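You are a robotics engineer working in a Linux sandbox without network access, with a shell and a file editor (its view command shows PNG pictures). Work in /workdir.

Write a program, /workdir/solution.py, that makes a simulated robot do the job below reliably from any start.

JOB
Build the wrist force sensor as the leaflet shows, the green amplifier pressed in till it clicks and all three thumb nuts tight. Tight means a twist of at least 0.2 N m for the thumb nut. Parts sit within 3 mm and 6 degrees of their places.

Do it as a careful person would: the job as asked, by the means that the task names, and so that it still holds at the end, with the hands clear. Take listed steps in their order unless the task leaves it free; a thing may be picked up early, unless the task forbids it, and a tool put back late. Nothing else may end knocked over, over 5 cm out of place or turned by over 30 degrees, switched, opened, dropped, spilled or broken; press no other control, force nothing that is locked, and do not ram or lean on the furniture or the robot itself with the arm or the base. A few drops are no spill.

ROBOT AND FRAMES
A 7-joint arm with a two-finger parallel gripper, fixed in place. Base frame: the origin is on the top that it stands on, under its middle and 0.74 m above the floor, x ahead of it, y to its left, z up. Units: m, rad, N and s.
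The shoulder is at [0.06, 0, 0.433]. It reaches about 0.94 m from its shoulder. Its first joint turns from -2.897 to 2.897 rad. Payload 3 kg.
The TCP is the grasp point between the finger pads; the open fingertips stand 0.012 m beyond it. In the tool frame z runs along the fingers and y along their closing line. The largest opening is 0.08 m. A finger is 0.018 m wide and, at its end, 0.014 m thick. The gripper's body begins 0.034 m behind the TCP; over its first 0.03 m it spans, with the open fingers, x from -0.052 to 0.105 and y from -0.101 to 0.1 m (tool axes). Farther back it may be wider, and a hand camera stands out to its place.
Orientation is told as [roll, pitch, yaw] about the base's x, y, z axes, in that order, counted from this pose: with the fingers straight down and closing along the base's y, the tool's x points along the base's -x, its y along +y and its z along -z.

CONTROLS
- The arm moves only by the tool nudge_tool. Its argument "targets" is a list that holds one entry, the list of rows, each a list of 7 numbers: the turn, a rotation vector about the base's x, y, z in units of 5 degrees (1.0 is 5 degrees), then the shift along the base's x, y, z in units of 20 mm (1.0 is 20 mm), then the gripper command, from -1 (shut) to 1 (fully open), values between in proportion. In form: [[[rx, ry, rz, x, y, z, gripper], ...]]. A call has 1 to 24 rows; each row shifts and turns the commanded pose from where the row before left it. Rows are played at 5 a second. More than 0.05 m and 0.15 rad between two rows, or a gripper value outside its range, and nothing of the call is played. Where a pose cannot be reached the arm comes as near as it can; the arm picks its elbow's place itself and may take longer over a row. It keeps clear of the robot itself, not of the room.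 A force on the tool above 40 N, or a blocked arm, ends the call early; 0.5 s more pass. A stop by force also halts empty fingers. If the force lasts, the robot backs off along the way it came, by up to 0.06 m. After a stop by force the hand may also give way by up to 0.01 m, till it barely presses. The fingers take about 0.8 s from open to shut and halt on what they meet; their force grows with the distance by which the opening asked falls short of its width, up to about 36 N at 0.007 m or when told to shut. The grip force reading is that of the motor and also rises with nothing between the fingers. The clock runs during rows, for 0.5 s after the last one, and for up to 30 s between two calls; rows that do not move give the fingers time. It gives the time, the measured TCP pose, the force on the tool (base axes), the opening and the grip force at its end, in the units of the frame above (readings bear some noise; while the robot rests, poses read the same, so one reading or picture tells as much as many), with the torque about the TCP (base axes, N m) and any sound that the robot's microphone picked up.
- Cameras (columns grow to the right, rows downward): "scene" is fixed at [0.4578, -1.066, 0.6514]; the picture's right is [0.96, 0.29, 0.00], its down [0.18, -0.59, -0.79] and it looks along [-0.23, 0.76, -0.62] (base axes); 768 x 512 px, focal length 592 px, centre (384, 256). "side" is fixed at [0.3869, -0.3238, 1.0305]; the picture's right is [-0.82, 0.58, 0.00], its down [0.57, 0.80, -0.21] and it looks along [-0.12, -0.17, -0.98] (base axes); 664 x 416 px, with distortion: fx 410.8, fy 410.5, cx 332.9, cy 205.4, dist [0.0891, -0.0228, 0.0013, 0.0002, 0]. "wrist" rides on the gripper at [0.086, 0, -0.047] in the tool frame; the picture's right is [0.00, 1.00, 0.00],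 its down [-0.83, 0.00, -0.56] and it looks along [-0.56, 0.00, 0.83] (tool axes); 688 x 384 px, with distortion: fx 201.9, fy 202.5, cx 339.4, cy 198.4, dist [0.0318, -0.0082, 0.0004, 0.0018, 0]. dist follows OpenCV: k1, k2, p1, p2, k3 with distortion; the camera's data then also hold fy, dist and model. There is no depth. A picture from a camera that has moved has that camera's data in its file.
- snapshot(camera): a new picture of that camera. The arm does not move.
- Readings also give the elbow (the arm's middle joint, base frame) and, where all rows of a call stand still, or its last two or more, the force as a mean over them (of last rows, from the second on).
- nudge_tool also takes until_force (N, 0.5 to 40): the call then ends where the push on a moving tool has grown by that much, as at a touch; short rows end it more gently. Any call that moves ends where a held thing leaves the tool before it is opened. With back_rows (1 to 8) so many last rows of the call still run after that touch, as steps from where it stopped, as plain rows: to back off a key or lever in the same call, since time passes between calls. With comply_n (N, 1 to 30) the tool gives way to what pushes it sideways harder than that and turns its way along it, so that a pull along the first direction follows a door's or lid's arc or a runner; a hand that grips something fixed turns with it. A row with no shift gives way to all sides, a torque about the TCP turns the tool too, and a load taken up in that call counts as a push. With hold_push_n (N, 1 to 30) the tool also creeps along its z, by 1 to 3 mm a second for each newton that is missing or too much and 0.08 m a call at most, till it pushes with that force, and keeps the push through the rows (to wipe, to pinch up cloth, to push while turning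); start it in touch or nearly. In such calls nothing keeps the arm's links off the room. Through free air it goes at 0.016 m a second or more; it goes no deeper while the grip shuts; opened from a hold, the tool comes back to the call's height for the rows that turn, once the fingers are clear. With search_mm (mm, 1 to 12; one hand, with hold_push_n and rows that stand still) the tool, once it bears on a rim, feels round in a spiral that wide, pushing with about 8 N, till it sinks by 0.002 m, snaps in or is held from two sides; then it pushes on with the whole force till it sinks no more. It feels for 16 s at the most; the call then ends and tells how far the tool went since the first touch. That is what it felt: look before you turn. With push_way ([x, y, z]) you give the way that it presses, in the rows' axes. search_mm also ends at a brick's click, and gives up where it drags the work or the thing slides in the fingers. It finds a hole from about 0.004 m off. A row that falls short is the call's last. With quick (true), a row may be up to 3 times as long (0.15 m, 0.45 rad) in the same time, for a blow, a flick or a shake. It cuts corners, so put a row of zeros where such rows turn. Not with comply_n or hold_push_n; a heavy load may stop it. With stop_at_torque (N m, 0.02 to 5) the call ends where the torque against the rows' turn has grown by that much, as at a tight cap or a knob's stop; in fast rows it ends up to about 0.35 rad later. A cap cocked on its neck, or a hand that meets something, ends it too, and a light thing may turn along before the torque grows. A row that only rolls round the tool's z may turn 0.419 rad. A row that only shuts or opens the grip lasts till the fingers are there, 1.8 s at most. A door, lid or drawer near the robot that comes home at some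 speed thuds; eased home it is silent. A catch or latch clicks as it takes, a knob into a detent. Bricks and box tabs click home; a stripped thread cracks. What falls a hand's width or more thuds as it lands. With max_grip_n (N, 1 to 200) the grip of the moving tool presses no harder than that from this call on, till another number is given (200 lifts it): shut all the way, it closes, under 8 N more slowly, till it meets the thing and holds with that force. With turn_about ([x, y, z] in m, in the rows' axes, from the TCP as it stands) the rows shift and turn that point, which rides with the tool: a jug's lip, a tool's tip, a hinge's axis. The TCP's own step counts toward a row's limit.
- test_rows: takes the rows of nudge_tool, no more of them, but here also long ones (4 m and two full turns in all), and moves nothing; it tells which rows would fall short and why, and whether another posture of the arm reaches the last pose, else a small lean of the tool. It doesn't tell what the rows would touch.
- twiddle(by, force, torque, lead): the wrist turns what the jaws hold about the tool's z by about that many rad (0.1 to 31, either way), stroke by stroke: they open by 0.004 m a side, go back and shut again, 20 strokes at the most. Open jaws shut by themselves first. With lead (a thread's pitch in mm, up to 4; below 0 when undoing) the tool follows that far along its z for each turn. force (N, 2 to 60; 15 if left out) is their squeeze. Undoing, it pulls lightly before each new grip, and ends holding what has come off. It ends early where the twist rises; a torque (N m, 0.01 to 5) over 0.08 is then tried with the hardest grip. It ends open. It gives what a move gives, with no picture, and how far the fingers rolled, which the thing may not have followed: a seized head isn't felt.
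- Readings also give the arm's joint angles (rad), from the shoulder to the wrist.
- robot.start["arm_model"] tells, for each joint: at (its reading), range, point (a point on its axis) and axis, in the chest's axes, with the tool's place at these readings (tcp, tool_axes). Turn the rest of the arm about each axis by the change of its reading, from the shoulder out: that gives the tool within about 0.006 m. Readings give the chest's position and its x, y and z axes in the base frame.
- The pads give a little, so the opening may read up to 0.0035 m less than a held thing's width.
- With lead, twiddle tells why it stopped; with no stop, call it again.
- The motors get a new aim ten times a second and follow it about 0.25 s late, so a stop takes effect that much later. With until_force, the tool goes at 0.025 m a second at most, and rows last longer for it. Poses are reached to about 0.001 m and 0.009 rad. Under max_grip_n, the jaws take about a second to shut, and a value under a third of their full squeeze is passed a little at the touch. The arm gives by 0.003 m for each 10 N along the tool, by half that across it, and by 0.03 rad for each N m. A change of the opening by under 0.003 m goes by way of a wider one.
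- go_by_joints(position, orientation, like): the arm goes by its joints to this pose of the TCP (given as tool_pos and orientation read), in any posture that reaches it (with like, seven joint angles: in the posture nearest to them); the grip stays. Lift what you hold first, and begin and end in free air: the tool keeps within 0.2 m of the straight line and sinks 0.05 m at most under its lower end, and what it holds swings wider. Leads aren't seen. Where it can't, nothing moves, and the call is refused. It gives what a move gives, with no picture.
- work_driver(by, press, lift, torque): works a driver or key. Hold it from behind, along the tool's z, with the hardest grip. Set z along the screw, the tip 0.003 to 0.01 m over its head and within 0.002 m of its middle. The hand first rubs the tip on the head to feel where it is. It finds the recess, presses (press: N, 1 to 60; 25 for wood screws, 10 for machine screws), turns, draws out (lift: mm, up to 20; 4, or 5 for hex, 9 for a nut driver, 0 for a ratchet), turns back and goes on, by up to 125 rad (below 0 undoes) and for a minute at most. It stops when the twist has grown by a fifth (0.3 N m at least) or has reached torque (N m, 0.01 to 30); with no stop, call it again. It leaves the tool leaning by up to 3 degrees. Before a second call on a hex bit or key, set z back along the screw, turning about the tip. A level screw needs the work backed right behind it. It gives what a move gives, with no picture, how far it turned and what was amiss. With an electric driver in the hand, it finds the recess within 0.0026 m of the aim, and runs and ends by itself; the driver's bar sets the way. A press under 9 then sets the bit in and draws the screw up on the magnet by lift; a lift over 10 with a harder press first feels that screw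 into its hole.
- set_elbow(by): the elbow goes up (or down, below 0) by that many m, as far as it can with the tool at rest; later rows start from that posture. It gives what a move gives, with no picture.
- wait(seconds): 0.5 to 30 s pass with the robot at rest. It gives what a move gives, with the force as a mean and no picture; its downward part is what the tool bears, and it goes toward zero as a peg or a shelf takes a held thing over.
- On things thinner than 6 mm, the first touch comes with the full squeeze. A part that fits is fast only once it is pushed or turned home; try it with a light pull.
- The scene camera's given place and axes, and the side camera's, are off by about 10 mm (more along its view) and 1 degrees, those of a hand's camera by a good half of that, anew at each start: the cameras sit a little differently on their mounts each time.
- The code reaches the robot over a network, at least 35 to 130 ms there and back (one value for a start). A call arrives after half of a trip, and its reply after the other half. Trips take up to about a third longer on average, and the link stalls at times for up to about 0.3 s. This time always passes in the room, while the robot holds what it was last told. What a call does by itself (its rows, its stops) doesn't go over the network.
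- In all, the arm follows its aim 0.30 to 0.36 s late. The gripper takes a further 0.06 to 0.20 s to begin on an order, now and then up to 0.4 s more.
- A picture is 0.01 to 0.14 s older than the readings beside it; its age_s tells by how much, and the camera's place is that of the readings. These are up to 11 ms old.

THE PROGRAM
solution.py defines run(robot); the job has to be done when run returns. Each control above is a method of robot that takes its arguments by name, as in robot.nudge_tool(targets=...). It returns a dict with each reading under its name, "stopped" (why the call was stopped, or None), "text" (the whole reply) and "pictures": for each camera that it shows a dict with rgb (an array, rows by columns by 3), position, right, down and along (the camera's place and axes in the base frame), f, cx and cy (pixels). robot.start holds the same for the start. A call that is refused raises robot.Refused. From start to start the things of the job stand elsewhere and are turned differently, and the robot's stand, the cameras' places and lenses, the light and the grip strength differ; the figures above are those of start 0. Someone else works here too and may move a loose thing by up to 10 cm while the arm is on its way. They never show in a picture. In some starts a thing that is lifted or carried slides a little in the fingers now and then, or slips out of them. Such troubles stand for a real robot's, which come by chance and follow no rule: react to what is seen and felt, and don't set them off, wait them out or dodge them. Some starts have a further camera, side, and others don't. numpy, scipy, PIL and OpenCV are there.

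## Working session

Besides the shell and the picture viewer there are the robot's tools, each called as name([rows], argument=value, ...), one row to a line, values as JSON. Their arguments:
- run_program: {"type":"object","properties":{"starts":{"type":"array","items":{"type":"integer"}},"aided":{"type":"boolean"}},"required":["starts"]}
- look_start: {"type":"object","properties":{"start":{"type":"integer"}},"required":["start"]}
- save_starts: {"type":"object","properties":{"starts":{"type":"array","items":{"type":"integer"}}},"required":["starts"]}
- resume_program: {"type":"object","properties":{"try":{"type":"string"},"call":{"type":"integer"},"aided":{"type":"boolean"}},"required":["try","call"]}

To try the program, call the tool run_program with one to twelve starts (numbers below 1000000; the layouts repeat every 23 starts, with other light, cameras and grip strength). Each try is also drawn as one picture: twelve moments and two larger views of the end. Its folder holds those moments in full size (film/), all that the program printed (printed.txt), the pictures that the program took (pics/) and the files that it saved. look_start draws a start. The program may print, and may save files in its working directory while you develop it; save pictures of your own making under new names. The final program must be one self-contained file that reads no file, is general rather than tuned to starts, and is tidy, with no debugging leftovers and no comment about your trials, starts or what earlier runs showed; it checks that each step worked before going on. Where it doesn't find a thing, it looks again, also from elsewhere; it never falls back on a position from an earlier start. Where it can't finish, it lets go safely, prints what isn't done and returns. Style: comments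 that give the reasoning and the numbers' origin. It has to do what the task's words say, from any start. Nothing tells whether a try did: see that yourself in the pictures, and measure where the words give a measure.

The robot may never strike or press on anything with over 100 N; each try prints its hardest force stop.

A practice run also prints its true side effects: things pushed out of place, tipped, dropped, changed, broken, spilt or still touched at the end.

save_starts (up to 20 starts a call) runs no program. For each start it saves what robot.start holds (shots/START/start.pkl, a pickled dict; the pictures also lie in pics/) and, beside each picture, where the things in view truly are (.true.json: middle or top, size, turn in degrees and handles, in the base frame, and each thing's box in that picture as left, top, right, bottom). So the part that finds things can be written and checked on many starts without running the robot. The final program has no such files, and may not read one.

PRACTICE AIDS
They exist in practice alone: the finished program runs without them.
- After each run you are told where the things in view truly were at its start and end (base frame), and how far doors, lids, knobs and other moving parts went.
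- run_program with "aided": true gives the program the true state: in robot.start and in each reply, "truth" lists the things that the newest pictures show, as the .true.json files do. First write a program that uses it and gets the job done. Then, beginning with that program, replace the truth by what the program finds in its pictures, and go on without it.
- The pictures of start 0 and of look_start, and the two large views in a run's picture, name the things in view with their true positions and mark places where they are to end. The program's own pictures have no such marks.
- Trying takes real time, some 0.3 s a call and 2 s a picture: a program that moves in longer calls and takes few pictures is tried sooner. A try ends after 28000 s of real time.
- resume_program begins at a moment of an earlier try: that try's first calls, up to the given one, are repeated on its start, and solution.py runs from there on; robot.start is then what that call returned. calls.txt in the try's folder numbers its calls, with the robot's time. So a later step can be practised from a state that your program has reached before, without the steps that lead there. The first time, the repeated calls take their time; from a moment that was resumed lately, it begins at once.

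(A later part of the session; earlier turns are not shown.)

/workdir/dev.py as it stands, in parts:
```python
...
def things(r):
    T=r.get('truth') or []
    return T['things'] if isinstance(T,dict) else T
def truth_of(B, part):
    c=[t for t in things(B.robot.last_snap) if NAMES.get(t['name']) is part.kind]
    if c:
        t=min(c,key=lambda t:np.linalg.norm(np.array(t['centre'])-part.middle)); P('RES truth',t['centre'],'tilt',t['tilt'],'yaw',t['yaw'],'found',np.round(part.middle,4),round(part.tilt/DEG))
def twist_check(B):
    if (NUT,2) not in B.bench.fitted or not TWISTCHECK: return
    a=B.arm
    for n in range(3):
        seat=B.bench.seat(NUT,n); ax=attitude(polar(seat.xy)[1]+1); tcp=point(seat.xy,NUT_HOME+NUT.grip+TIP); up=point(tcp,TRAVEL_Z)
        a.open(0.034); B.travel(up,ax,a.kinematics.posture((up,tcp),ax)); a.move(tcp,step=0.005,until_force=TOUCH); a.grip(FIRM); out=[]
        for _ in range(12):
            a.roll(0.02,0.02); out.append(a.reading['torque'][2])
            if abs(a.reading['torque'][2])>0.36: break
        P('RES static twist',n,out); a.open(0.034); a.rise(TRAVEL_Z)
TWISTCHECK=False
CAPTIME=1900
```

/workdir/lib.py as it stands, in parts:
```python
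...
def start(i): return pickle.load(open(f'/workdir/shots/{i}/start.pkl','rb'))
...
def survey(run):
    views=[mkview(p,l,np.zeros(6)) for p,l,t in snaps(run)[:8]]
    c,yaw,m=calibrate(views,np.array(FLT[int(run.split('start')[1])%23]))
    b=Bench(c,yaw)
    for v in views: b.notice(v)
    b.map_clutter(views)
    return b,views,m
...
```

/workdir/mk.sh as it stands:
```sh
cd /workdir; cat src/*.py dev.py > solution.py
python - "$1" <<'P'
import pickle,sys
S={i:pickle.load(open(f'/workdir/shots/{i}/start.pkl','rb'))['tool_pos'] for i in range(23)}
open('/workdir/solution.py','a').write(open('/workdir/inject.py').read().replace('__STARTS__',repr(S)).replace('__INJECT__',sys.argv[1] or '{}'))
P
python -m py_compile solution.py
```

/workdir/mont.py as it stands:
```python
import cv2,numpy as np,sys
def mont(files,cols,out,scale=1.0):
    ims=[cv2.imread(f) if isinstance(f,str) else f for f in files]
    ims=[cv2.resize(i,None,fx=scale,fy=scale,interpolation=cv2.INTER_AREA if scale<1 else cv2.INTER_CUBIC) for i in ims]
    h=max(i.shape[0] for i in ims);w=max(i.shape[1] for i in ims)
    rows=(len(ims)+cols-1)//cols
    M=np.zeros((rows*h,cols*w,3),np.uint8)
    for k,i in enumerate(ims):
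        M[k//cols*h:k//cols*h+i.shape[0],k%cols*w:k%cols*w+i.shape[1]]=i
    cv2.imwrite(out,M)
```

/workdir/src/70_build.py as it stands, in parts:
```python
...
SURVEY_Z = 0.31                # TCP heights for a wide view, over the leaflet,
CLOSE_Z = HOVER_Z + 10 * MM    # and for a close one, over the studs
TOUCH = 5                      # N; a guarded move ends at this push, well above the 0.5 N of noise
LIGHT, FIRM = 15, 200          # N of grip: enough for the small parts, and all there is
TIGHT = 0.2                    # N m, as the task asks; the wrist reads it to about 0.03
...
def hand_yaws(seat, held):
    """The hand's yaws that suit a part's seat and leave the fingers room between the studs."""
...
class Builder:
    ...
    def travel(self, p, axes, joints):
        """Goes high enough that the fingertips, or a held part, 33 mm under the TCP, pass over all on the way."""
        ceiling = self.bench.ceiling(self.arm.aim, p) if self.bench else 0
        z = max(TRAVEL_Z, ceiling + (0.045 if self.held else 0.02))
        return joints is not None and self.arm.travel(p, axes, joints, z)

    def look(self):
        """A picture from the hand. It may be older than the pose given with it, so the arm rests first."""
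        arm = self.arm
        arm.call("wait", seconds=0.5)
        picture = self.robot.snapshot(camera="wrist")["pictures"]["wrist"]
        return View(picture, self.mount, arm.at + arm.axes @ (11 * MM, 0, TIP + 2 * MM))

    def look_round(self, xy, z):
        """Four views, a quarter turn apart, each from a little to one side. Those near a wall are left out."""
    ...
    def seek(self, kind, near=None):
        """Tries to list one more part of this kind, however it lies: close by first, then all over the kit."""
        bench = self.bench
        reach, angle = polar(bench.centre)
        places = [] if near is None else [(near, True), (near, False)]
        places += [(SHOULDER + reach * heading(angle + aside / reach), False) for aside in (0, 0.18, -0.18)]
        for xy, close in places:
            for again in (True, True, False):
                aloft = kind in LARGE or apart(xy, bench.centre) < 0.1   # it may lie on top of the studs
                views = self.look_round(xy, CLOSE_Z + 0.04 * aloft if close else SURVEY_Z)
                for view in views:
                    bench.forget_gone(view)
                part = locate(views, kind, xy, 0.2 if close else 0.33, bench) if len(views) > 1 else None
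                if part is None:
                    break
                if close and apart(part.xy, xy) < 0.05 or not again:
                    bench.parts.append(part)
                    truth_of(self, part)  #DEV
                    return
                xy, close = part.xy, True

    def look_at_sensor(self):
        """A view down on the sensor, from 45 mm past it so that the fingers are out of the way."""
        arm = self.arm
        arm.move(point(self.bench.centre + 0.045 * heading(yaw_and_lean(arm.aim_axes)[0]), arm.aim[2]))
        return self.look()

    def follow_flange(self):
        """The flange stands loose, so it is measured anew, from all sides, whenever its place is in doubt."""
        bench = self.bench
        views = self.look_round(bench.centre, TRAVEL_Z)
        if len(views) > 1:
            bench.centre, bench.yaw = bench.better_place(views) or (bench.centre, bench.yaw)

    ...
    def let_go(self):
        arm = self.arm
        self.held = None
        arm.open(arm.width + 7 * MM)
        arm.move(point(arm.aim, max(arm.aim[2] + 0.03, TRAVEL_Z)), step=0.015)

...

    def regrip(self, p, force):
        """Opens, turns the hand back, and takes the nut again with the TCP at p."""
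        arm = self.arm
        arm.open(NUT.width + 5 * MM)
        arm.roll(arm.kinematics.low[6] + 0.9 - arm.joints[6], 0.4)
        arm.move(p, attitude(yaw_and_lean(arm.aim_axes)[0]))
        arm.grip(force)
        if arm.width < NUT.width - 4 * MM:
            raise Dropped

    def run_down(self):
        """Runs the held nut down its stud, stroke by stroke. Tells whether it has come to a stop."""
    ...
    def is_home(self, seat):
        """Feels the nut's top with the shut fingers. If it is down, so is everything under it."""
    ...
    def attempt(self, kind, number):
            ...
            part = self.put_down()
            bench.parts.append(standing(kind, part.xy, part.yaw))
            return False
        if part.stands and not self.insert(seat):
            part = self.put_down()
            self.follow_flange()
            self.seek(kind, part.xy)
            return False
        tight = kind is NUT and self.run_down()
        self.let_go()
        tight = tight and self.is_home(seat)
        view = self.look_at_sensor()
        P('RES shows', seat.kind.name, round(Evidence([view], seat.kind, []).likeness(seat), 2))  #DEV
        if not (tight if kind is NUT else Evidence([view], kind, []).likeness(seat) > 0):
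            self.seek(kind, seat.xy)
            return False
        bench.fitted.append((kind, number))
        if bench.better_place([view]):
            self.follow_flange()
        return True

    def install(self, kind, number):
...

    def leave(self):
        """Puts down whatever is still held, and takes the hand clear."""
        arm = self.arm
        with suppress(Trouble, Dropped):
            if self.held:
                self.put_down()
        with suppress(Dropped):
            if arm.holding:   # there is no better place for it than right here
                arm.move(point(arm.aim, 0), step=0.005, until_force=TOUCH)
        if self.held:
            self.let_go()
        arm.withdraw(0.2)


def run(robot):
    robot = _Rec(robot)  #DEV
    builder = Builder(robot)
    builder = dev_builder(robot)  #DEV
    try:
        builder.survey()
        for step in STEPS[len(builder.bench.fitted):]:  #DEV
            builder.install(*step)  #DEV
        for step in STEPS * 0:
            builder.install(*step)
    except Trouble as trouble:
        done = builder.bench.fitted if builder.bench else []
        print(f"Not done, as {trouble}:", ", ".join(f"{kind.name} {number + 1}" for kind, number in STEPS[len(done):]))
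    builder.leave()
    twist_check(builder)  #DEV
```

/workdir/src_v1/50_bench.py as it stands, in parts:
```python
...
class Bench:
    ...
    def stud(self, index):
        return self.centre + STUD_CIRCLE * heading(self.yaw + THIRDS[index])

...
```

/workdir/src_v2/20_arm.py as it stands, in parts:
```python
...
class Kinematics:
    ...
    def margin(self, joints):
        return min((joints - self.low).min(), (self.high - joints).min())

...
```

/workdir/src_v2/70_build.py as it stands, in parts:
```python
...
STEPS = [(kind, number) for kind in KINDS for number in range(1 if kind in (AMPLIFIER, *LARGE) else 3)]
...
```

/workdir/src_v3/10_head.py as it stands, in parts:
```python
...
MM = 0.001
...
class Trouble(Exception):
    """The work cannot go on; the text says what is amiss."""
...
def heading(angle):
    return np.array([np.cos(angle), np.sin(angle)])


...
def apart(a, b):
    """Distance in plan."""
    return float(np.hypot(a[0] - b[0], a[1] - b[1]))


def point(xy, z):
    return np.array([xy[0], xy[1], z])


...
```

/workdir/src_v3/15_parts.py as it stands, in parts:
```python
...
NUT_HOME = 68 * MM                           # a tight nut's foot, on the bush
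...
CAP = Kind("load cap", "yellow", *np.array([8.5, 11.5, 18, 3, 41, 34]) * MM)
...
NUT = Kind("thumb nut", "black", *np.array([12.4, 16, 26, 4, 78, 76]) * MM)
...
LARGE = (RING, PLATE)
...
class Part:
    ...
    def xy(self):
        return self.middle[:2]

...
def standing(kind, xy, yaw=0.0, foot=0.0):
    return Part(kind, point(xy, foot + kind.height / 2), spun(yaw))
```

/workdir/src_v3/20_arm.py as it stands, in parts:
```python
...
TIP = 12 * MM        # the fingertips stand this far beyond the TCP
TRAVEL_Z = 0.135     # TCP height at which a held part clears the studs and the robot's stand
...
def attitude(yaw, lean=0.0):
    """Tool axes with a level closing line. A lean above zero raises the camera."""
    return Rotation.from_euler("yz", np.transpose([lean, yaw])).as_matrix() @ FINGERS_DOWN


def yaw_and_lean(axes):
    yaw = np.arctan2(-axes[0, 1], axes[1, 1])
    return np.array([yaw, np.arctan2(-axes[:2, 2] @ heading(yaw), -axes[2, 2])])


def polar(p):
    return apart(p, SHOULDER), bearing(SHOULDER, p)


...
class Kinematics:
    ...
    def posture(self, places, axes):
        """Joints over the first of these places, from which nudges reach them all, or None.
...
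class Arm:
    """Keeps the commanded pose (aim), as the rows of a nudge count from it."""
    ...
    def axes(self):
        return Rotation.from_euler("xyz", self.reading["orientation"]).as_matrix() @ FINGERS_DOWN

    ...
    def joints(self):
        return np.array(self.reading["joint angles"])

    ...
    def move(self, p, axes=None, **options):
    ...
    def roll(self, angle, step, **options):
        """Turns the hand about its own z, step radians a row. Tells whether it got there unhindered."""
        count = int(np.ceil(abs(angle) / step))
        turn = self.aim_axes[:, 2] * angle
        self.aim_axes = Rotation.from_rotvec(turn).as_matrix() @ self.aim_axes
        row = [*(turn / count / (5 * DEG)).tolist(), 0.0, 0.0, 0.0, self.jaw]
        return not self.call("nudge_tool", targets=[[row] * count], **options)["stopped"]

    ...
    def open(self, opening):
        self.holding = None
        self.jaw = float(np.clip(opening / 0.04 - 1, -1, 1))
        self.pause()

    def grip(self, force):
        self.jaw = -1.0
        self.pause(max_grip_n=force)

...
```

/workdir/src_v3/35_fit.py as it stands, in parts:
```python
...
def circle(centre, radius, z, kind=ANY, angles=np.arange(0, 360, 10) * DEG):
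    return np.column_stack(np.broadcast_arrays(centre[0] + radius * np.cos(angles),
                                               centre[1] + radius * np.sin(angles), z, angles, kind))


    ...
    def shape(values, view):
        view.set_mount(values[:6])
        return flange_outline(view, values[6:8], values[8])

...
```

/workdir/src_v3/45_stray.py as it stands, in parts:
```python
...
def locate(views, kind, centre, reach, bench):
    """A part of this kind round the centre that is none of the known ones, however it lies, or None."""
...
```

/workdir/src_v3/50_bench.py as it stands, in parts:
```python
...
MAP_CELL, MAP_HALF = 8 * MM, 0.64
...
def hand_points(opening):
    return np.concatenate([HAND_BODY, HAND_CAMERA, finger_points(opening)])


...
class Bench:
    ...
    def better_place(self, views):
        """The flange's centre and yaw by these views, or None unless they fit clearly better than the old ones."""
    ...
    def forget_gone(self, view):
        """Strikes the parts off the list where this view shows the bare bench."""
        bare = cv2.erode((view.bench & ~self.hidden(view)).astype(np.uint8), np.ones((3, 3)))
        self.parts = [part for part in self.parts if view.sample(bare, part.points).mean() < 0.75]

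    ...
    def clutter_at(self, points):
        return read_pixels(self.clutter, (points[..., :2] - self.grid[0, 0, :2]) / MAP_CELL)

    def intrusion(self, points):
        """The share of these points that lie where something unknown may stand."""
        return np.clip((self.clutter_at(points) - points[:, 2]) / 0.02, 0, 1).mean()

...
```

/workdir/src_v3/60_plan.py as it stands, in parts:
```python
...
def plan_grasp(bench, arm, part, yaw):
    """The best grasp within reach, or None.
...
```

```bash
cd /workdir && grep RES runs/023_start16/out.txt
```

```text
RES start None
RES before 2 ([-97.0, -69.0, 35.0], [([0.235, -0.395], 90.0)])
RES roll 2 0.05 T0 0.03 stop hand -56 T -0.05 w 0.0247 F [0.7 0.8 1.2] ([-97.0, -68.0, 3.0], [([0.235, -0.395], 90.0)])
RES roll 2 0.05 T0 -0.05 - hand -57 T 0.07 w 0.0255 F [-2.   2.3  1.3] ([-97.0, -68.0, -7.0], [([0.235, -0.395], 90.0)])
RES roll 2 0.15 T0 0.07 - hand -57 T 0.13 w 0.0255 F [ 0.3 -1.1  0.8] ([-97.0, -68.0, -9.0], [([0.235, -0.395], 90.0)])
RES roll 2 0.15 T0 0.13 stop hand -20 T 0.02 w 0.0249 F [-0.5 -1.1 -0.2] ([-97.0, -68.0, -9.0], [([0.235, -0.395], 90.0)])
RES roll 2 0.4 T0 -0.05 - hand -69 T -0.05 w 0.025 F [-1.   3.5  4. ] ([-98.0, -68.0, -13.0], [([0.235, -0.395], 90.0)])
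RES roll 2 0.4 T0 -0.05 - hand -68 T 0.28 w 0.0249 F [-2.4  2.4  3.4] ([-98.0, -68.0, -15.0], [([0.235, -0.395], 90.0)])
RES roll 2 0.05 T0 0.28 stop hand -1 T -0.01 w 0.0248 F [ 1.2 -0.2  0.7] ([-98.0, -68.0, -15.0], [([0.235, -0.395], 90.0)])
RES before 1 ([-98.0, -68.0, -15.0], [([0.235, -0.395], 90.0)])
RES roll 1 0.05 T0 0.04 stop hand -52 T -0.12 w 0.0248 F [-0.3  1.9 -0.7] ([-97.0, -108.0, -13.0], [([0.235, -0.395], 90.0)])
RES roll 1 0.05 T0 -0.12 - hand -57 T 0.1 w 0.0254 F [0.3 1.6 2.2] ([-97.0, -119.0, -12.0], [([0.235, -0.395], 90.0)])
RES roll 1 0.15 T0 0.1 - hand -57 T 0.08 w 0.0256 F [ 0.8 -1.5 -0.5] ([-98.0, -119.0, -12.0], [([0.235, -0.395], 89.0)])
RES roll 1 0.15 T0 0.08 - hand -57 T 0.15 w 0.0255 F [ 1.5 -0.8  0.1] ([-98.0, -119.0, -12.0], [([0.235, -0.395], 89.0)])
RES roll 1 0.4 T0 -0.01 - hand -69 T 0.07 w 0.0255 F [-1.3  1.1  1.3] ([-98.0, -119.0, -12.0], [([0.235, -0.394], 89.0)])
RES roll 1 0.4 T0 0.07 - hand -69 T 0.0 w 0.0251 F [ 0.9 -2.3  1.5] ([-98.0, -119.0, -13.0], [([0.234, -0.394], 89.0)])
RES roll 1 0.05 T0 0.0 stop hand -36 T -0.09 w 0.0248 F [0.2 0.9 1.9] ([-98.0, -119.0, -13.0], [([0.234, -0.394], 89.0)])
RES before 0 ([-98.0, -119.0, -13.0], [([0.234, -0.394], 89.0)])
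RES roll 0 0.05 T0 0.06 stop hand -17 T -0.18 w 0.0249 F [-1.   0.5  1.4] ([-98.0, -119.0, -13.0], [([0.234, -0.394], 89.0)])
RES roll 0 0.05 T0 -0.18 - hand -57 T 0.0 w 0.0249 F [-0.6  0.1 -0.6] ([-98.0, -119.0, -12.0], [([0.234, -0.394], 89.0)])
RES roll 0 0.15 T0 0.0 - hand -57 T 0.0 w 0.0251 F [-1.2 -2.1 -0.4] ([-98.0, -119.0, -12.0], [([0.234, -0.394], 89.0)])
RES roll 0 0.15 T0 0.0 - hand -57 T 0.05 w 0.0252 F [-0.6  2.   6. ] ([-98.0, -119.0, -11.0], [([0.234, -0.394], 89.0)])
RES roll 0 0.4 T0 0.0 - hand -69 T 0.1 w 0.0253 F [-0.4 -1.2  1.2] ([-99.0, -120.0, -11.0], [([0.235, -0.394], 88.0)])
RES roll 0 0.4 T0 0.1 stop hand -16 T -0.06 w 0.0253 F [1.  0.8 0.1] ([-99.0, -120.0, -11.0], [([0.235, -0.394], 89.0)])
RES roll 0 0.05 T0 -0.06 - hand -56 T 0.28 w 0.0252 F [2.9 2.4 1.9] ([-99.0, -120.0, -10.0], [([0.235, -0.394], 89.0)])
```

```bash
cd /workdir && grep -n "REFUSED\|RES" runs/020_start19/out.txt | cut -c1-260 | sed -n '1,4p;30,90p'; tail -32 runs/020_start19/out.txt | cut -c1-150
```

```text
1:RES start 19
34:RES flange [395.1  234.89] 90.00740047387931 [ 1.9  1.7 12.9 -7.9 -1.8  8.3]
35:RES parts 14 [('late', [556.0, 203.0]), ('cell', [179.0, 388.0]), (' cap', [215.0, 294.0]), (' nut', [379.0, 50.0]), ('bush', [439.0, 397.0]), ('ring', [562.0, 366.0]), (' cap', [50.0, 395.0]), (' nut', [99.0, 293.0]), ('fier', [382.0, 125.0]), ('cell', [30
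36:RES plan amplifier [381.5 125.4   8. ] 0 [90.  0.] 0.031 0.4 [ 0.4  0.2  0.   2.8 -0.   0.1 -1.2]
176:RES recentre 1 [-0.    0.07 -0.29] 0.78 0.78
177:RES fitted load cell 1 235.4
178:RES plan load cell [179.  388.5   8. ] 0 [30.  0.] 0.018 0.4 [ 1.3  0.3  0.   2.7 -0.   0.2  0.8]
189:RES grip load cell 6.8 8.0 16.3
191:RES way (27, [67, 67, 67, 67, 67, 67, 67, 67, 67, 67, 67, 67, 67, 67, 67, 67, 67, 67, 67, 67, 67, 67, 67, 67, 67, 67, 67])
197:RES down load cell [-0.31  0.06 -0.  ] [0.2 1.7 0. ] True
203:RES shows load cell 0.64
204:RES recentre 1 [-0.44 -0.34  0.08] 0.73 0.76
205:RES fitted load cell 2 271.2
206:RES plan load cap [214.5 294.2   5.8] 0 [180.   0.] 0.028 0.45 [ 1.1  0.2  0.   2.8 -0.   0.1 -2.1]
216:RES grip load cap 17.0 18.0 13.5
218:RES way (11, [51, 51, 51, 51, 51, 51, 51, 62, 62, 62, 62])
223:RES down load cap [-0.21 -0.18  0.7 ] [0.7 0.7 0.6] True
229:RES shows load cap 0.87
230:RES recentre 1 [-0.11 -0.11  0.13] 0.61 0.61
231:RES fitted load cap 0 301.2
232:RES plan load cap [ 50.1 395.3   5.8] 0 [120.   0.] 0.028 0.7 [ 1.6  0.3  0.   2.7 -0.   0.1 -0.5]
244:RES grip load cap 0.0 18.0 20.1
261:RES locate load cap [(' cap', [-41.6, 403.8, 5.9], 1, 0.86), (' cap', [4.7, 225.4, 6.2], 3, 0.88)]
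274: #226 go_by_joints REFUSED it found no way there; nothing moved
276: #228 go_by_joints REFUSED it found no way there; nothing moved
277: #229 go_by_joints REFUSED it found no way there; nothing moved
278: #230 go_by_joints REFUSED it found no way there; nothing moved
280: #232 go_by_joints REFUSED it found no way there; nothing moved
281: #233 go_by_joints REFUSED it found no way there; nothing moved
282: #234 go_by_joints REFUSED it found no way there; nothing moved
283: #235 go_by_joints REFUSED it found no way there; nothing moved
290:RES locate load cap [(' cap', [-42.2, 404.3, 5.8], 0, 0.88), (' cap', [3.8, 224.7, 5.8], 0, 0.83)]
305:RES locate load cap [(' cap', [-41.8, 404.2, 5.9], 1, 0.88), (' cap', [4.5, 225.8, 6.6], 6, 0.95)]
306:RES truth [0.004, 0.224, 0.006] tilt 0 yaw -71.0 found [0.0045 0.2258 0.0066] 6
307:RES plan load cap [  4.5 225.8   6.6] 6 [96. 50.] 0.028 7.8 [1.7 0.5 0.  2.2 0.1 1.2 0. ]
319:RES grip load cap 16.9 18.0 15.1
321:RES way (16, [54, 54, 54, 54, 54, 54, 55, 63, 70, 70, 70, 70, 70, 59, 54, 54])
323:RES put down [195. 352.  18.] [90. 50.]
327:RES plan load cap [194.5 347.8   5.8] 0 [270.   0.] 0.028 0.0 [ 1.2  0.3  0.   2.8 -0.   0.1 -3.5]
337:RES grip load cap 16.8 18.0 15.5
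339:RES way None
340:RES way (31, [51, 50, 50, 50, 50, 50, 50, 50, 50, 50, 50, 50, 50, 50, 50, 50, 50, 50, 50, 50, 50, 50, 50, 50, 50, 50, 50, 61, 62, 62, 62])
345:RES down load cap [ 0.39 -0.04  0.4 ] [-0.3  0.   0.3] True
351:RES shows load cap 1.0
352:RES recentre 1 [-0.05  0.13  0.28] 0.64 0.66
353:RES fitted load cap 1 461.0
367:RES locate load cap [('bush', [722.6, 142.4, 12.0], 136, 0.0), (' cap', [482.0, -81.4, 5.8], 180, -0.66), ('bush', [724.2, 124.2, 9.7], 90, -0.0), (' cap', [524.2, -76.0, 8.5], 90, -1.08)]
380:RES locate load cap [(' cap', [-42.3, 404.0, 5.8], 0, 0.76)]
397:RES locate load cap [(' cap', [793.2, 242.5, 10.0], 136, 0.19), ('bush', [721.6, 148.9, 9.7], 90, -0.0), ('bush', [708.9, 117.5, 12.1], 49, 0.0), ('bush', [747.3, 155.4, 9.8], 89, -0.0)]
 #303 snap wrist
RES locate load cap [('bush', [722.6, 142.4, 12.0], 136, 0.0), (' cap', [482.0, -81.4, 5.8], 180, -0.66), ('bush', [724.2, 124.2, 9.7], 90, -0.0), (' 
 #304 go_by 496.0 (477) [303.6, 424.2, 309.5] [-0.1, 0.1, -29.8] F [-0.3, 0.0, 0.0] w 23.9 q [0.8, 0.0, 0.3, 2.4, 0.0, 0.7, 1.6] 
 #305 wait 497.1 (479) [303.6, 424.2, 309.6] [-0.1, 0.1, -29.8] F [0.02, 0.1, 0.05] w 23.9 q [0.8, 0.0, 0.3, 2.4, 0.0, 0.7, 1.6] 
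 #306 snap wrist
 #307 go_by 500.8 (482) [194.1, 394.6, 310.2] [0.0, -0.1, 60.0] F [-0.5, 0.3, -0.6] w 23.9 q [1.2, -0.2, 0.1, 2.6, 0.0, 0.7, 0.2] 
 #308 wait 501.9 (482) [194.1, 394.6, 310.2] [0.0, -0.1, 60.0] F [0.2, -0.14, -0.16] w 23.9 q [1.2, -0.2, 0.1, 2.6, 0.0, 0.7, 0.2] 
 #309 snap wrist
 #310 go_by 505.3 (486) [233.7, 304.0, 309.9] [0.1, 0.2, 150.4] F [-1.0, -0.5, -1.0] w 23.9 q [1.1, -0.4, -0.0, 2.8, -0.0, 0.7, -1.6] 
 #311 wait 506.3 (487) [233.7, 304.0, 309.8] [0.1, 0.2, 150.3] F [0.06, 0.13, 0.12] w 23.9 q [1.1, -0.4, -0.0, 2.8, -0.0, 0.7, -1.6] 
 #312 snap wrist
 #313 go_by 509.7 (490) [332.6, 315.3, 309.6] [-0.1, 0.0, -119.7] F [1.4, 0.0, -0.2] w 23.9 q [0.9, -0.2, -0.0, 2.6, -0.0, 0.7, -3.3] 
 #314 wait 510.8 (491) [332.8, 315.2, 310.0] [-0.1, 0.0, -119.8] F [0.12, 0.06, -0.18] w 23.9 q [0.9, -0.2, -0.0, 2.6, -0.0, 0.7, -3.3] 
 #315 snap wrist
RES locate load cap [(' cap', [-42.3, 404.0, 5.8], 0, 0.76)]
 #316 go_by 522.1 (501) [-32.5, 364.9, 310.0] [0.1, -0.2, 14.3] F [0.7, -0.6, -0.8] w 23.9 q [1.8, -0.3, 0.1, 2.8, 0.0, 0.7, 1.6] 
 #317 go_by 523.9 (502) [-32.4, 365.1, 134.7] [-0.1, 0.2, 14.3] F [0.1, 0.4, -0.5] w 23.9 q [1.8, 0.3, 0.0, 2.8, 0.0, 0.1, 1.6] 
 #318 nudge 525.0 (503) [-32.5, 365.2, 104.7] [0.0, 0.2, 14.4] F [0.2, -0.5, -0.1] w 23.9 q [1.8, 0.4, 0.0, 2.7, 0.0, 0.0, 1.6] 
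 #319 wait 526.1 (504) [-32.4, 364.8, 104.5] [0.0, 0.2, 14.4] F [0.18, -0.09, 0.3] w 23.9 q [1.8, 0.4, 0.0, 2.7, 0.0, 0.0, 1.6] 
 #320 snap wrist
 #321 nudge 527.3 (506) [-32.1, 364.4, 135.0] [0.0, 0.2, 14.4] F [-0.3, 0.0, -0.7] w 23.9 q [1.8, 0.3, 0.0, 2.8, 0.0, 0.1, 1.6] 
 #322 nudge 529.4 (507) [-32.9, 364.9, 309.6] [0.0, 0.2, 14.4] F [-0.8, -0.4, 0.0] w 23.9 q [1.8, -0.3, 0.0, 2.8, 0.0, 0.7, 1.6] 
 #323 go_by 533.0 (509) [542.2, 83.7, 309.8] [-0.2, 0.2, -80.1] F [-0.7, -0.1, 0.3] w 23.9 q [0.4, 0.0, -0.2, 2.4, 0.0, 0.7, 1.6] 
 #324 wait 534.0 (509) [542.1, 83.9, 309.8] [-0.2, 0.2, -80.1] F [-0.31, -0.26, 0.17] w 23.9 q [0.4, 0.0, -0.2, 2.4, 0.0, 0.7, 1.6] 
 #325 snap wrist
 #326 go_by 536.9 (513) [450.0, 149.0, 309.4] [0.1, -0.2, 9.8] F [0.5, -0.6, -0.3] w 23.9 q [0.4, -0.2, -0.0, 2.6, -0.0, 0.7, 0.2] 
 #327 wait 538.0 (513) [450.1, 148.9, 309.3] [0.1, -0.2, 9.7] F [0.14, -0.23, 0.0] w 23.9 q [0.4, -0.2, -0.0, 2.6, -0.0, 0.7, 0.2] 
 #328 snap wrist
 #329 go_by 541.4 (517) [404.6, 60.0, 310.0] [-0.1, -0.2, 100.0] F [0.5, 0.5, 0.5] w 23.9 q [0.2, -0.4, -0.0, 2.8, -0.0, 0.7, -1.6] 
 #330 wait 542.5 (517) [404.7, 60.0, 310.0] [-0.1, -0.2, 99.9] F [0.01, 0.16, 0.08] w 23.9 q [0.2, -0.4, -0.0, 2.8, -0.0, 0.7, -1.6] 
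 #331 snap wrist
RES locate load cap [(' cap', [793.2, 242.5, 10.0], 136, 0.19), ('bush', [721.6, 148.9, 9.7], 90, -0.0), ('bush', [708.9, 117.5, 12.1], 49, 0.0), ('bu
```

```bash
cd /workdir && cat src/60_plan.py
```

```text
# ---------------------------------------------------------------- choosing grasps and ways

# Leaning farther either way, the camera or the hand's back would reach the bench before the fingers.
LEANS = np.array([-25, -15, 0, 15, 30, 40, 50]) * DEG


@dataclass
class Grasp:
    tcp: np.ndarray
    yaw: float
    lean: float
    width: float
    slack: float    # between each open finger and the part
    cost: float = 0.0
    joints: np.ndarray = None

    @property
    def axes(self):
        return attitude(self.yaw, self.lean)

    @property
    def opening(self):
        return self.width + 2 * self.slack

    @property
    def hover(self):
        """Where the hand comes in from, along the fingers, and takes its close look."""
        return self.tcp - self.axes[:, 2] * (max(HOVER_Z - self.tcp[2], 0.04) if self.lean == 0 else 0.09)

    def is_like(self, other):
        return apart(self.tcp, other.tcp) < 8 * MM and abs(wrap(self.yaw - other.yaw)) < 20 * DEG


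def tilts(axis):
    """How far a held part, with this axis in the tool's frame, is off upright at each of the leans."""
    return np.arccos(np.clip(attitude(0 * LEANS, LEANS)[:, 2] @ axis, -1, 1))


def closing_yaws(part):
    """The hand's yaws at which the pads meet the part squarely."""
    kind, axis = part.kind, part.axes[:, 2]
    if kind is AMPLIFIER:
        return [bearing((0, 0), face) + turn for face in part.axes.T if abs(face[2]) < 0.4
                for turn in (-90 * DEG, 90 * DEG)]
    if kind is PLATE and part.stands:   # so that the fingers end up at least 20 degrees from every stud
        return part.yaw + np.add.outer(np.arange(0, 360, 60), (-10, 0, 10)).ravel() * DEG
    yaws = bearing((0, 0), axis) + np.arange(0, 360, 15) * DEG
    along = abs(axis[:2] @ heading(yaws + 90 * DEG))
    return yaws[(along < 0.18) | (along > 0.98)]


def grasps(part, lean):
    """Every way of taking the part with this lean: by its usual place if it is about upright, else by its middle."""
    kind = part.kind
    upright = part.tilt < 30 * DEG
    # The point 7 mm behind the fingertips goes on the part; their lowest corner sets the height.
    corner = 7 * MM * np.cos(lean) + 9 * MM * abs(np.sin(lean))
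    for yaw in closing_yaws(part):
        axes = attitude(yaw, lean)
        if upright:
            tips = part.middle + (kind.grip - kind.height / 2) * part.axes[:, 2]
            anchor, width = tips + corner / part.axes[2, 2] * part.axes[:, 2], kind.width
        else:
            spread = part.points @ axes[:, 1]
            anchor, width = part.middle + (corner - 5 * MM) * UP, np.ptp(spread)
            anchor += ((spread.max() + spread.min()) / 2 - anchor @ axes[:, 1]) * axes[:, 1]
        for side in (1, -1) if kind is RING else (0,):   # the ring is taken by its wall
            tcp = anchor - (TIP - 7 * MM) * axes[:, 2] - side * RING_WALL * axes[:, 1]
            for slack in (5 * MM, 2.5 * MM):
                yield Grasp(tcp, yaw, lean, width, slack, cost=0.3 * (slack < 3 * MM))


def rate(bench, grasp, part=None):
    """Adds the cost of tight quarters to the grasp. Tells whether the hand fits in at all."""
    way = np.linspace(grasp.tcp, grasp.hover, 7)[[0, 1, 2, 4, 6], None]
    fingers, body, camera = ((piece @ grasp.axes.T + way).reshape(-1, 3)
                             for piece in (finger_points(grasp.opening), HAND_BODY, HAND_CAMERA))
    bulk = np.concatenate([body, camera])
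    room = min(stand_distance(body).min() - KEEP_OFF, stand_distance(np.r_[camera, fingers]).min() - 4 * MM,
               bulk[:, 2].min())
    if room > 1.5 * MM:
        room = min(room, bench.clearance(fingers, part), bench.clearance(bulk) - 2 * MM)
    grasp.cost += max(0, 1 - room / (10 * MM)) * 3 + 30 * bench.intrusion(bulk)
    return room > 1.5 * MM


def plan_grasp(bench, arm, part, yaw):
    """The best grasp within reach, or None.

    A standing part is taken with the hand upright if that fits in, as it must else be set down and taken
    again. A fallen one is taken so that leaning the hand the other way will bring it most nearly upright.
    Of grasps that are much alike, that one wins which is nearest to this yaw and to where the hand is.
    """
    options = [grasp for lean in LEANS for grasp in grasps(part, lean)]
    for grasp in options:
        grasp.cost += 0.1 * abs(wrap(grasp.yaw - yaw)) + 0.4 * (apart(grasp.hover, arm.aim) > 0.02) + abs(grasp.lean)
        grasp.cost += 5 * (grasp.lean != 0) if part.stands else 10 * tilts(grasp.axes.T @ part.axes[:, 2]).min()
        grasp.cost += 20 * sum(map(grasp.is_like, bench.failed))
    best = None
    for grasp in sorted(options, key=lambda grasp: grasp.cost):
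        least = best.cost if best else np.inf
        if grasp.cost < least and rate(bench, grasp, part) and grasp.cost < least:
            grasp.joints = arm.kinematics.posture((grasp.hover, grasp.tcp), grasp.axes)
            if grasp.joints is not None and grasp.cost + rolled(grasp.joints) < least:
                grasp.cost += rolled(grasp.joints)
                best = grasp
    return best


def resting_places(bench, arm, held):
    """Poses in which the hand can put down what it holds, the most nearly upright ones first."""
    yaws = yaw_and_lean(arm.axes)[0] + np.array([0, 45, -45, 90, -90, 135, -135, 180]) * DEG
    for lean in LEANS[np.argsort(tilts(held.axes[:, 2]))[:3]]:
        lowest = (np.concatenate([held.points, finger_points(arm.width)]) @ attitude(0, lean)[2]).min()
        for _, xy in zip(range(8), bench.free_spots(held.kind, arm.at[:2])):
            for yaw in yaws:
                place = Grasp(point(xy - attitude(yaw, lean)[:2] @ held.middle, -lowest), yaw, lean, arm.width, 6 * MM)
                if rate(bench, place) and place.cost < 2.6:
                    place.joints = arm.kinematics.posture((place.hover, place.tcp), place.axes)
                    if place.joints is not None:
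                        yield place


def load_points(arm, held):
    return np.concatenate([hand_points(arm.width), held.points])


def margin_for(kind):
    """A part may slide 4 mm down the fingers; tilting by 5 degrees, a large one dips by 5 mm more."""
    return (12 if kind in LARGE else 6) * MM


def low_way(bench, arm, held, tcp, axes):
    """Poses that carry the held part, as low as is safe, to above this pose; or None.

    A part that slips from low down lands upright and near by. On the sensor it would be hard to get at, so
    the way keeps outside it, with the turn of the hand, and comes in from the nearest side.
    """
    step, radius = 18 * MM, RIM_R + held.kind.radius + 20 * MM
    start, goal = (arm.aim + arm.aim_axes @ held.middle)[:2], (tcp + axes @ held.middle)[:2]

    def outside(xy):
        side = xy if apart(xy, bench.centre) > 10 * MM else start
        return bench.centre + max(radius, apart(xy, bench.centre)) * heading(bearing(bench.centre, side))

    first, last = yaw_and_lean(arm.aim_axes), yaw_and_lean(axes)
    direct = arc(SHOULDER, outside(start), outside(goal), step)
    within = np.flatnonzero(np.linalg.norm(direct - bench.centre, axis=1) < radius - 5 * MM)
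    for long_way in (False, True)[:1 + bool(len(within))]:
        way = direct
        if len(within):
            detour = arc(bench.centre, outside(direct[within[0]]), outside(direct[within[-1]]), step, long_way)
            way = np.concatenate([direct[:within[0]], detour, direct[within[-1] + 1:]])
        out, inward = arc(SHOULDER, start, way[0], step)[:-1], arc(SHOULDER, way[-1], goal, step)[1:]
        turn = wrap(last - first)
        for turn in (turn, turn - (np.copysign(2 * np.pi, turn[0]), 0)):
            shares = np.linspace(0, 1, max(2, len(way), int(abs(turn).max() / 0.12) + 1))
            places = np.transpose([np.interp(shares, np.linspace(0, 1, len(way)), way[:, i]) for i in (0, 1)])
            places = np.concatenate([out, places, inward])
            attitudes = attitude(*(first + np.r_[[0] * len(out), shares, [1] * len(inward)][:, None] * turn).T)
            tcps = np.c_[places - attitudes[:, :2] @ held.middle, np.zeros(len(places))]
            points = np.einsum("nij,mj->nmi", attitudes, load_points(arm, held)) + tcps[:, None]
            heights = bench.lift_needed(points, margin_for(held.kind))
            # The arm lags by two rows and cuts corners, so it is to be up that long before and after each obstacle.
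            rows = np.arange(len(heights))
            tcps[:, 2] = (heights - step * (abs(rows[:, None] - rows) - 2).clip(0)).max(1)
            tcps[:, 2] = np.maximum(tcps[:, 2], arm.aim[2] - step * rows)
            poses = list(zip(tcps, attitudes))
            if arm.kinematics.chain(poses + [(tcp, axes)], arm.joints) is not None:
                return poses
    return None
```

```bash
cd /workdir && cat > t34.py <<'E'
from lib import *
P=lambda *a:None
b,views,m=survey('020_start19')
class R: start=start(19)
arm=Arm(R); arm.kinematics.open_side=polar(b.centre)[1]
part=standing(CAP,(-0.042,0.404)); b.parts.append(part)
g=plan_grasp(b,arm,part,0.0); print(g)
hand=hand_points(g.opening)@g.axes.T+g.tcp
print(b.clutter_at(hand).max(), b.intrusion(hand))
im=np.clip(b.clutter/0.3*255,0,255).astype(np.uint8); im=cv2.cvtColor(cv2.resize(im,None,fx=5,fy=5,interpolation=0),cv2.COLOR_GRAY2BGR)
px=lambda xy: tuple(((np.array(xy[:2])-b.grid[0,0,:2])/MAP_CELL*5+2).astype(int))
for p in b.parts: cv2.circle(im,px(p.xy),int(p.kind.radius/MAP_CELL*5),(0,255,255),1)
for p in hand: cv2.circle(im,px(p),1,(0,0,255),1)
cv2.circle(im,px((0,0)),5,(255,0,0),-1); cv2.circle(im,px(b.centre),41,(0,255,0),1)
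im=im[::-1]
sc=np.ascontiguousarray(start(19)['pictures']['scene']['rgb'][:,:,::-1]); sc=cv2.resize(sc,None,fx=im.shape[0]/sc.shape[0]*0.8,fy=im.shape[0]/sc.shape[0]*0.8)
sc=cv2.copyMakeBorder(sc,0,im.shape[0]-sc.shape[0],0,0,0)
cv2.imwrite('v_map19.png',np.hstack([im,sc]))
for p in b.parts: print(p.kind.name,p.xy.round(3),round(p.detail))
E
python t34.py
```

```text
Grasp(tcp=array([-0.042,  0.404,  0.015]), yaw=np.float64(1.5707963267948966), lean=np.float64(0.0), width=np.float64(0.018000000000000002), slack=0.005, cost=np.float64(0.805668241790886), joints=array([ 1.81827832e+00,  3.28091278e-01,  3.28578776e-05,  2.63632580e+00,
       -2.68514291e-05,  1.77110617e-01,  2.47423559e-01]))
0.0872 0.04760774493884684
tool plate [0.556 0.203] 487
load cell [0.179 0.388] 835
load cap [0.215 0.294] 885
thumb nut [0.379 0.05 ] 929
preload bush [0.439 0.397] 577
housing ring [0.562 0.366] 583
load cap [0.05  0.395] 561
thumb nut [0.099 0.293] 520
amplifier [0.382 0.125] 2122
load cell [0.309 0.348] 1394
load cell [0.443 0.119] 1459
load cell [0.261 0.29 ] 2059
preload bush [0.244 0.07 ] 1335
preload bush [0.258 0.207] 1955
load cap [-0.042  0.404] 0
```

View /workdir/v_map19.png

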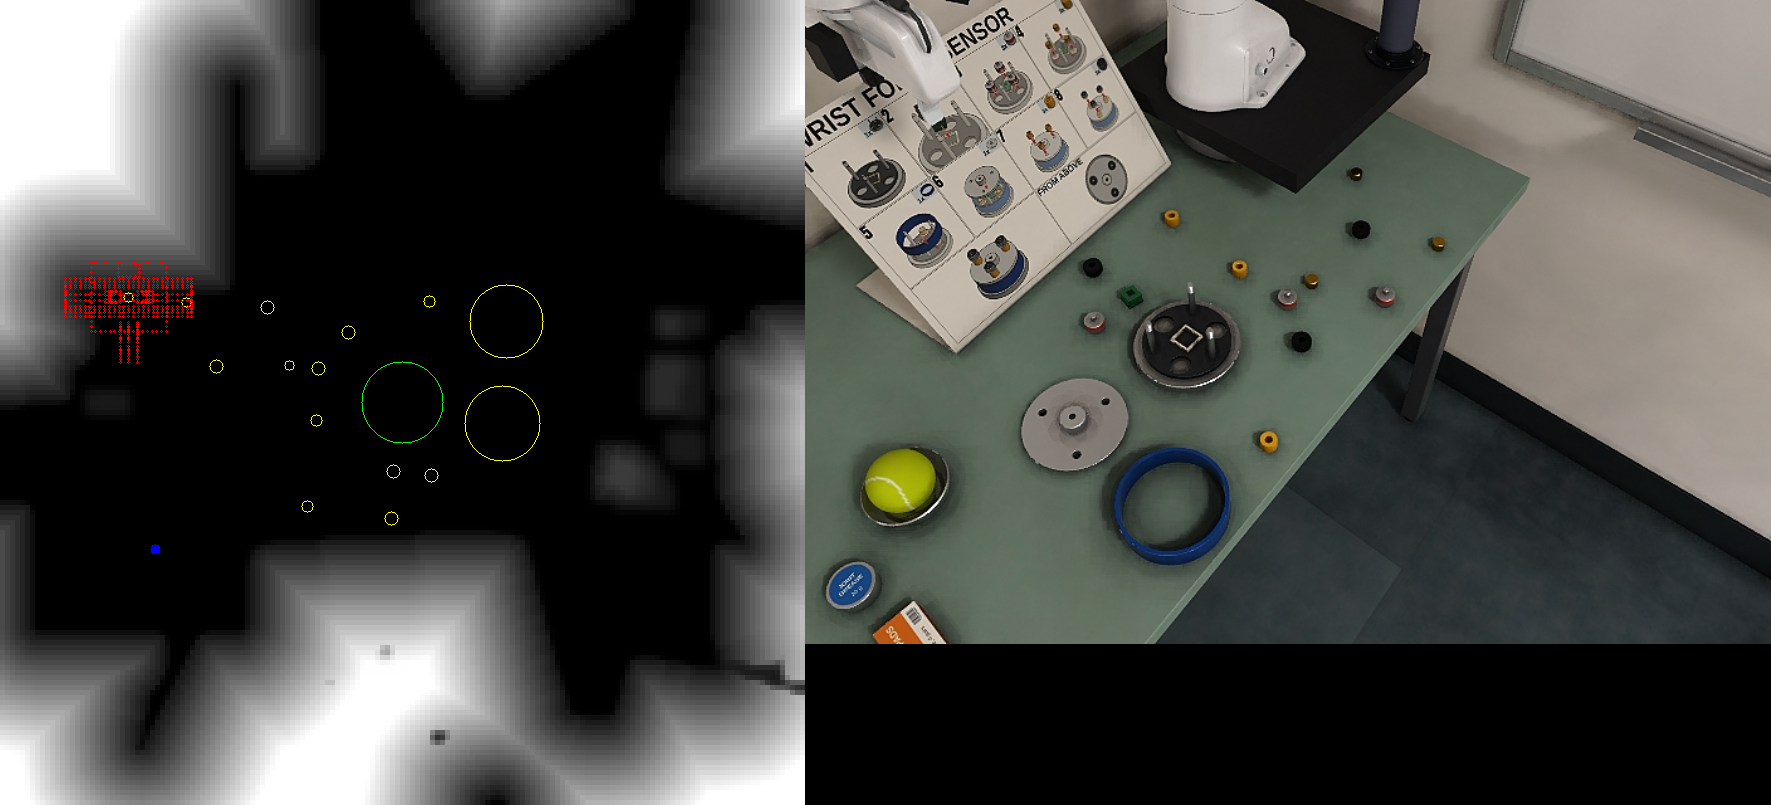

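```bash
cd /workdir && python - <<'E'
p='src/70_build.py'; s=open(p).read()
old=s[s.index("        for xy, close in places:"):s.index("    def look_at_sensor(self):")]
new='''        for xy, close in places:
            part = None
            for last in (False, False, True):
                aloft = kind in LARGE or apart(xy, bench.centre) < 0.1   # it may lie on top of the studs
                views = self.look_round(xy, CLOSE_Z + 0.04 * aloft if close else SURVEY_Z)
                for view in views:
                    bench.forget_gone(view)
                if len(views) > 1:   # else there is no room to look closer, and the last sight has to do
                    part = locate(views, kind, xy, 0.2 if close else 0.33, bench)
                if part is None:
                    break
                if last or close and apart(part.xy, xy) < 0.05:
                    bench.parts.append(part)
                    truth_of(self, part)  #DEV
                    return
                xy, close = part.xy, True

'''
s=s.replace(old,new)
s=s.replace('''        """A view down on the sensor, from 45 mm past it so that the fingers are out of the way."""
        arm = self.arm
        arm.move(point(self.bench.centre + 0.045 * heading(yaw_and_lean(arm.aim_axes)[0]), arm.aim[2]))
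        return self.look()
''','''        """A view down on the sensor, from 45 mm past it so that the fingers are out of the way."""
        arm = self.arm
        arm.move(point(self.bench.centre + 0.045 * heading(yaw_and_lean(arm.aim_axes)[0]), arm.aim[2]))
        return self.look()
''')
s=s.replace('''        tight = kind is NUT and self.run_down()
        self.let_go()
        tight = tight and self.is_home(seat)
''','''        snug = kind is NUT and self.run_down()
        self.let_go()
        snug = snug and self.is_home(seat)
''').replace("if not (tight if kind is NUT else","if not (snug if kind is NUT else")
s=s.replace('''    def leave(self):''','''    # ------------------------------------------------------------ tightening

    def twist(self, torque):
        """Turns the gripped nut slowly, by two of its twelve flats. Tells whether it has resisted with this torque."""
        arm = self.arm
        if arm.joints[6] > arm.kinematics.high[6] - 1.7:
            self.regrip(arm.at, FIRM)
        # The stop counts from the torque at the start, and a grip that is not square on the flats has one.
        arm.roll(1.1, 0.05, stop_at_torque=max(torque - arm.reading["torque"][2], 0.05))
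        P('RES twist', torque, bool(arm.reading["stopped"]), arm.reading["torque"][2], np.degrees(arm.reading["orientation"][2]).round(), nut_yaws(self))  #DEV
        return "torque" in (arm.reading["stopped"] or "") or arm.reading["torque"][2] > torque

    def tighten(self, number):
        """Tightens a nut that is on its stud. Tells whether it has withstood the twist asked from the first.

        Then it is turned on for a margin. A weak grip slips before that, having driven the nut as far as it can.
        """
        arm, seat = self.arm, self.bench.seat(NUT, number)
        tcp, axes = point(seat.xy, NUT_HOME + NUT.grip + TIP), attitude(hand_yaws(seat, None)[0])
        above, twists = point(tcp, TRAVEL_Z), None
        arm.open(NUT.width + 10 * MM)
        if (self.travel(above, axes, arm.kinematics.posture((above, tcp), axes))
                and arm.move(tcp, step=0.005, until_force=TOUCH)):
            with suppress(Dropped):
                self.grip_nut(FIRM)
                twists = next((count for count in range(12) if self.twist(TIGHT + 0.03)), None)
                self.twist(TIGHT + 0.15)
        self.let_go()
        if twists is None or self.bench.better_place([self.look_at_sensor()]):
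            self.follow_flange()
        P('RES tightened', number, twists, arm.reading['time'], nut_yaws(self))  #DEV
        return twists == 0

    def tighten_all(self):
        """Goes round the nuts, twice at least, till all are found tight: each shifts the plate under the others."""
        for lap in range(5):
            if all([self.tighten(number) for number in range(3)]) and lap > 0:
                return
        raise Trouble("the thumb nuts have not shown the twist asked")

    def leave(self):''')
s=s.replace('''        arm.move(p, attitude(yaw_and_lean(arm.aim_axes)[0]))
        arm.grip(force)
        if arm.width < NUT.width - 4 * MM:
            raise Dropped
''','''        arm.move(p, attitude(yaw_and_lean(arm.aim_axes)[0]))
        self.grip_nut(force)
''').replace('''    def regrip(self, p, force):''','''    def grip_nut(self, force):
        self.arm.grip(force)
        if self.arm.width < NUT.width - 4 * MM:
            raise Dropped

    def regrip(self, p, force):''')
s=s.replace('''            builder.install(*step)
    except Trouble as trouble:
        done = builder.bench.fitted if builder.bench else []
        print(f"Not done, as {trouble}:", ", ".join(f"{kind.name} {number + 1}" for kind, number in STEPS[len(done):]))
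''','''            builder.install(*step)
        builder.tighten_all()
    except Trouble as trouble:
        left = STEPS[len(builder.bench.fitted) if builder.bench else 0:]
        print(f"Not done, as {trouble}:", *(f"{kind.name} {number + 1}," for kind, number in left), "tightening.")
''')
open(p,'w').write(s)
s=open('dev.py').read()
s=s.replace("def twist_check(B):",'''def nut_yaws(B):
    T=things(B.arm.reading); out=[]
    for n in range(3):
        c=[t['yaw'] for t in T if t['name']=='thumb nut' and apart(t['centre'],B.bench.seat(NUT,n).xy)<0.015]
        out.append(c[0] if c else None)
    return out,[(t['centre'][:2],t['yaw']) for t in T if t['name']=='sensor flange']
def twist_check(B):''').replace("CAPTIME=1900","CAPTIME=2600")
open('dev.py','w').write(s)
E
sh mk.sh "{'resume':15}"
```

```text
(no output)
```

resume_program(try="021_start16", call=647, aided=true)

```text
start 16: the program ran to its end; ended at 1290 s after 68 calls; force stops 0; side effects: none; picture: runs/024_start16/film.png
truly, at the start (base frame, m): load cell middle [0.219, -0.17, 0.013], turned 32.0 degrees; load cap middle [0.093, -0.345, 0.006], turned -111.0 degrees; preload bush middle [0.333, -0.044, 0.008], turned -105.0 degrees; load cell middle [0.305, -0.229, 0.013], turned 31.0 degrees; load cap middle [0.144, -0.24, 0.006], turned 12.0 degrees; preload bush middle [0.132, -0.31, 0.008], turned -70.0 degrees; load cell middle [0.328, -0.107, 0.013], turned 140.0 degrees; load cap middle [0.336, -0.445, 0.006], turned 12.0 degrees; preload bush middle [0.171, -0.187, 0.008], turned -144.0 degrees; housing ring middle [0.322, -0.559, 0.015], turned 167.0 degrees; tool plate middle [0.103, -0.572, 0.011], turned -87.0 degrees; amplifier module middle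 [0.367, -0.367, 0.008], turned 85.0 degrees; thumb nut middle [0.27, -0.278, 0.008], turned -164.0 degrees; thumb nut middle [0.114, -0.198, 0.008], turned 170.0 degrees; thumb nut middle [0.057, -0.408, 0.008], turned -21.0 degrees; sensor flange middle [0.235, -0.395, 0.039], turned 90.0 degrees
truly, at the end (base frame, m): preload bush middle [0.213, -0.431, 0.061], turned -95.0 degrees; preload bush middle [0.277, -0.394, 0.061], turned -70.0 degrees; preload bush middle [0.214, -0.357, 0.06], turned -144.0 degrees; housing ring middle [0.234, -0.395, 0.031], turned 164.0 degrees; tool plate middle [0.235, -0.394, 0.057], turned -31.0 degrees; thumb nut middle [0.277, -0.395, 0.076], turned -98.0 degrees; thumb nut middle [0.214, -0.431, 0.076], turned -33.0 degrees; thumb nut middle [0.214, -0.358, 0.076], turned -118.0 degrees; sensor flange middle [0.235, -0.395, 0.039], turned 90.0 degrees; tennis ball middle [0.248, -0.705, 0.037], turned 95.0 degrees; odds dish middle [0.248, -0.705, 0.014], turned 95.0 degrees; force sensor leaflet middle [-0.124, -0.426, 0.133], turned 103.0 degrees
```

```bash
cd /workdir && grep RES runs/024_start16/out.txt; cat runs/024_start16/printed.txt
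```

```text
RES start None
RES twist 0.23 True 0.03 65.0 ([-97.0, -69.0, 35.0], [([0.235, -0.395], 90.0)])
RES twist 0.35 False 0.3 2.0 ([-98.0, -68.0, 35.0], [([0.235, -0.395], 90.0)])
RES recentre 1 [-0.82  0.39 -0.02] 0.42 0.41
RES tightened 0 0 1169.8 ([-98.0, -68.0, 35.0], [([0.235, -0.395], 90.0)])
RES twist 0.23 True -0.15 30.0 ([-98.0, -75.0, 35.0], [([0.235, -0.395], 90.0)])
RES twist 0.35 False 0.24 -32.0 ([-98.0, -105.0, 35.0], [([0.235, -0.395], 90.0)])
RES recentre 1 [-0.93  0.68  0.06] 0.41 0.44
RES tightened 1 0 1193.4 ([-98.0, -105.0, 35.0], [([0.235, -0.395], 90.0)])
RES twist 0.23 True -0.06 -2.0 ([-98.0, -104.0, -16.0], [([0.235, -0.395], 90.0)])
RES twist 0.35 False 0.03 -65.0 ([-98.0, -104.0, -24.0], [([0.235, -0.395], 90.0)])
RES recentre 1 [-0.34  0.85 -0.06] 0.4 0.45
RES tightened 2 0 1221.0 ([-98.0, -104.0, -24.0], [([0.235, -0.395], 90.0)])
RES twist 0.23 True -0.01 65.0 ([-98.0, -104.0, -24.0], [([0.235, -0.395], 90.0)])
RES twist 0.35 False 0.19 3.0 ([-98.0, -104.0, -24.0], [([0.235, -0.395], 90.0)])
RES recentre 1 [-0.97  0.54 -0.05] 0.4 0.44
RES tightened 0 0 1242.7 ([-98.0, -104.0, -24.0], [([0.235, -0.395], 90.0)])
RES twist 0.23 True -0.1 45.0 ([-98.0, -118.0, -24.0], [([0.235, -0.395], 90.0)])
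RES twist 0.35 False 0.23 -17.0 ([-98.0, -118.0, -24.0], [([0.235, -0.395], 90.0)])
RES recentre 1 [-0.73  0.47 -0.02] 0.43 0.44
RES tightened 1 0 1265.6 ([-98.0, -118.0, -24.0], [([0.235, -0.395], 90.0)])
RES twist 0.23 True -0.19 49.0 ([-98.0, -118.0, -26.0], [([0.235, -0.395], 90.0)])
RES twist 0.35 False -0.03 -14.0 ([-98.0, -118.0, -33.0], [([0.235, -0.395], 90.0)])
RES recentre 1 [-0.86  0.55  0.03] 0.41 0.45
RES tightened 2 0 1287.2 ([-98.0, -118.0, -33.0], [([0.235, -0.395], 90.0)])
```

```bash
cd /workdir && python - <<'E'
p='src/70_build.py'; s=open(p).read()
s=s.replace('''                self.twist(TIGHT + 0.15)
''','''                if not self.twist(TIGHT + 0.15):
                    self.twist(TIGHT + 0.15)
''')
open(p,'w').write(s)
E
sh mk.sh; cat brief.py | head -40
```

```text
import sys,re
for r in sys.argv[1:]:
    out=[]; 
    for l in open(f'/workdir/runs/{r}/out.txt'):
        if l.startswith('RES fitted'): out.append(l.split()[-3][:4]+'@'+l.split()[-1].split('.')[0])
        elif l.startswith('RES DROPPED'): out.append('DROP')
        elif l.startswith('RES locate'): out.append('loc')
        elif l.startswith('RES put down'): out.append('put')
        elif l.startswith('RES search'): out.append('srch')
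        elif l.startswith('RES high way'): out.append('HIGH')
        elif l.startswith('RES recentre') and l.split()[2]!='1': out.append('RECENTRE')
        elif l.startswith('RES parts'): out.append('n='+l.split()[2])
        elif 'REFUSED' in l: out.append('REFUSED')
        elif 'out of reach' in l: out.append('OOR')
        elif 'STOP' in l and 'go_by' in l: out.append('JSTOP')
    print(r,' '.join(out))
```

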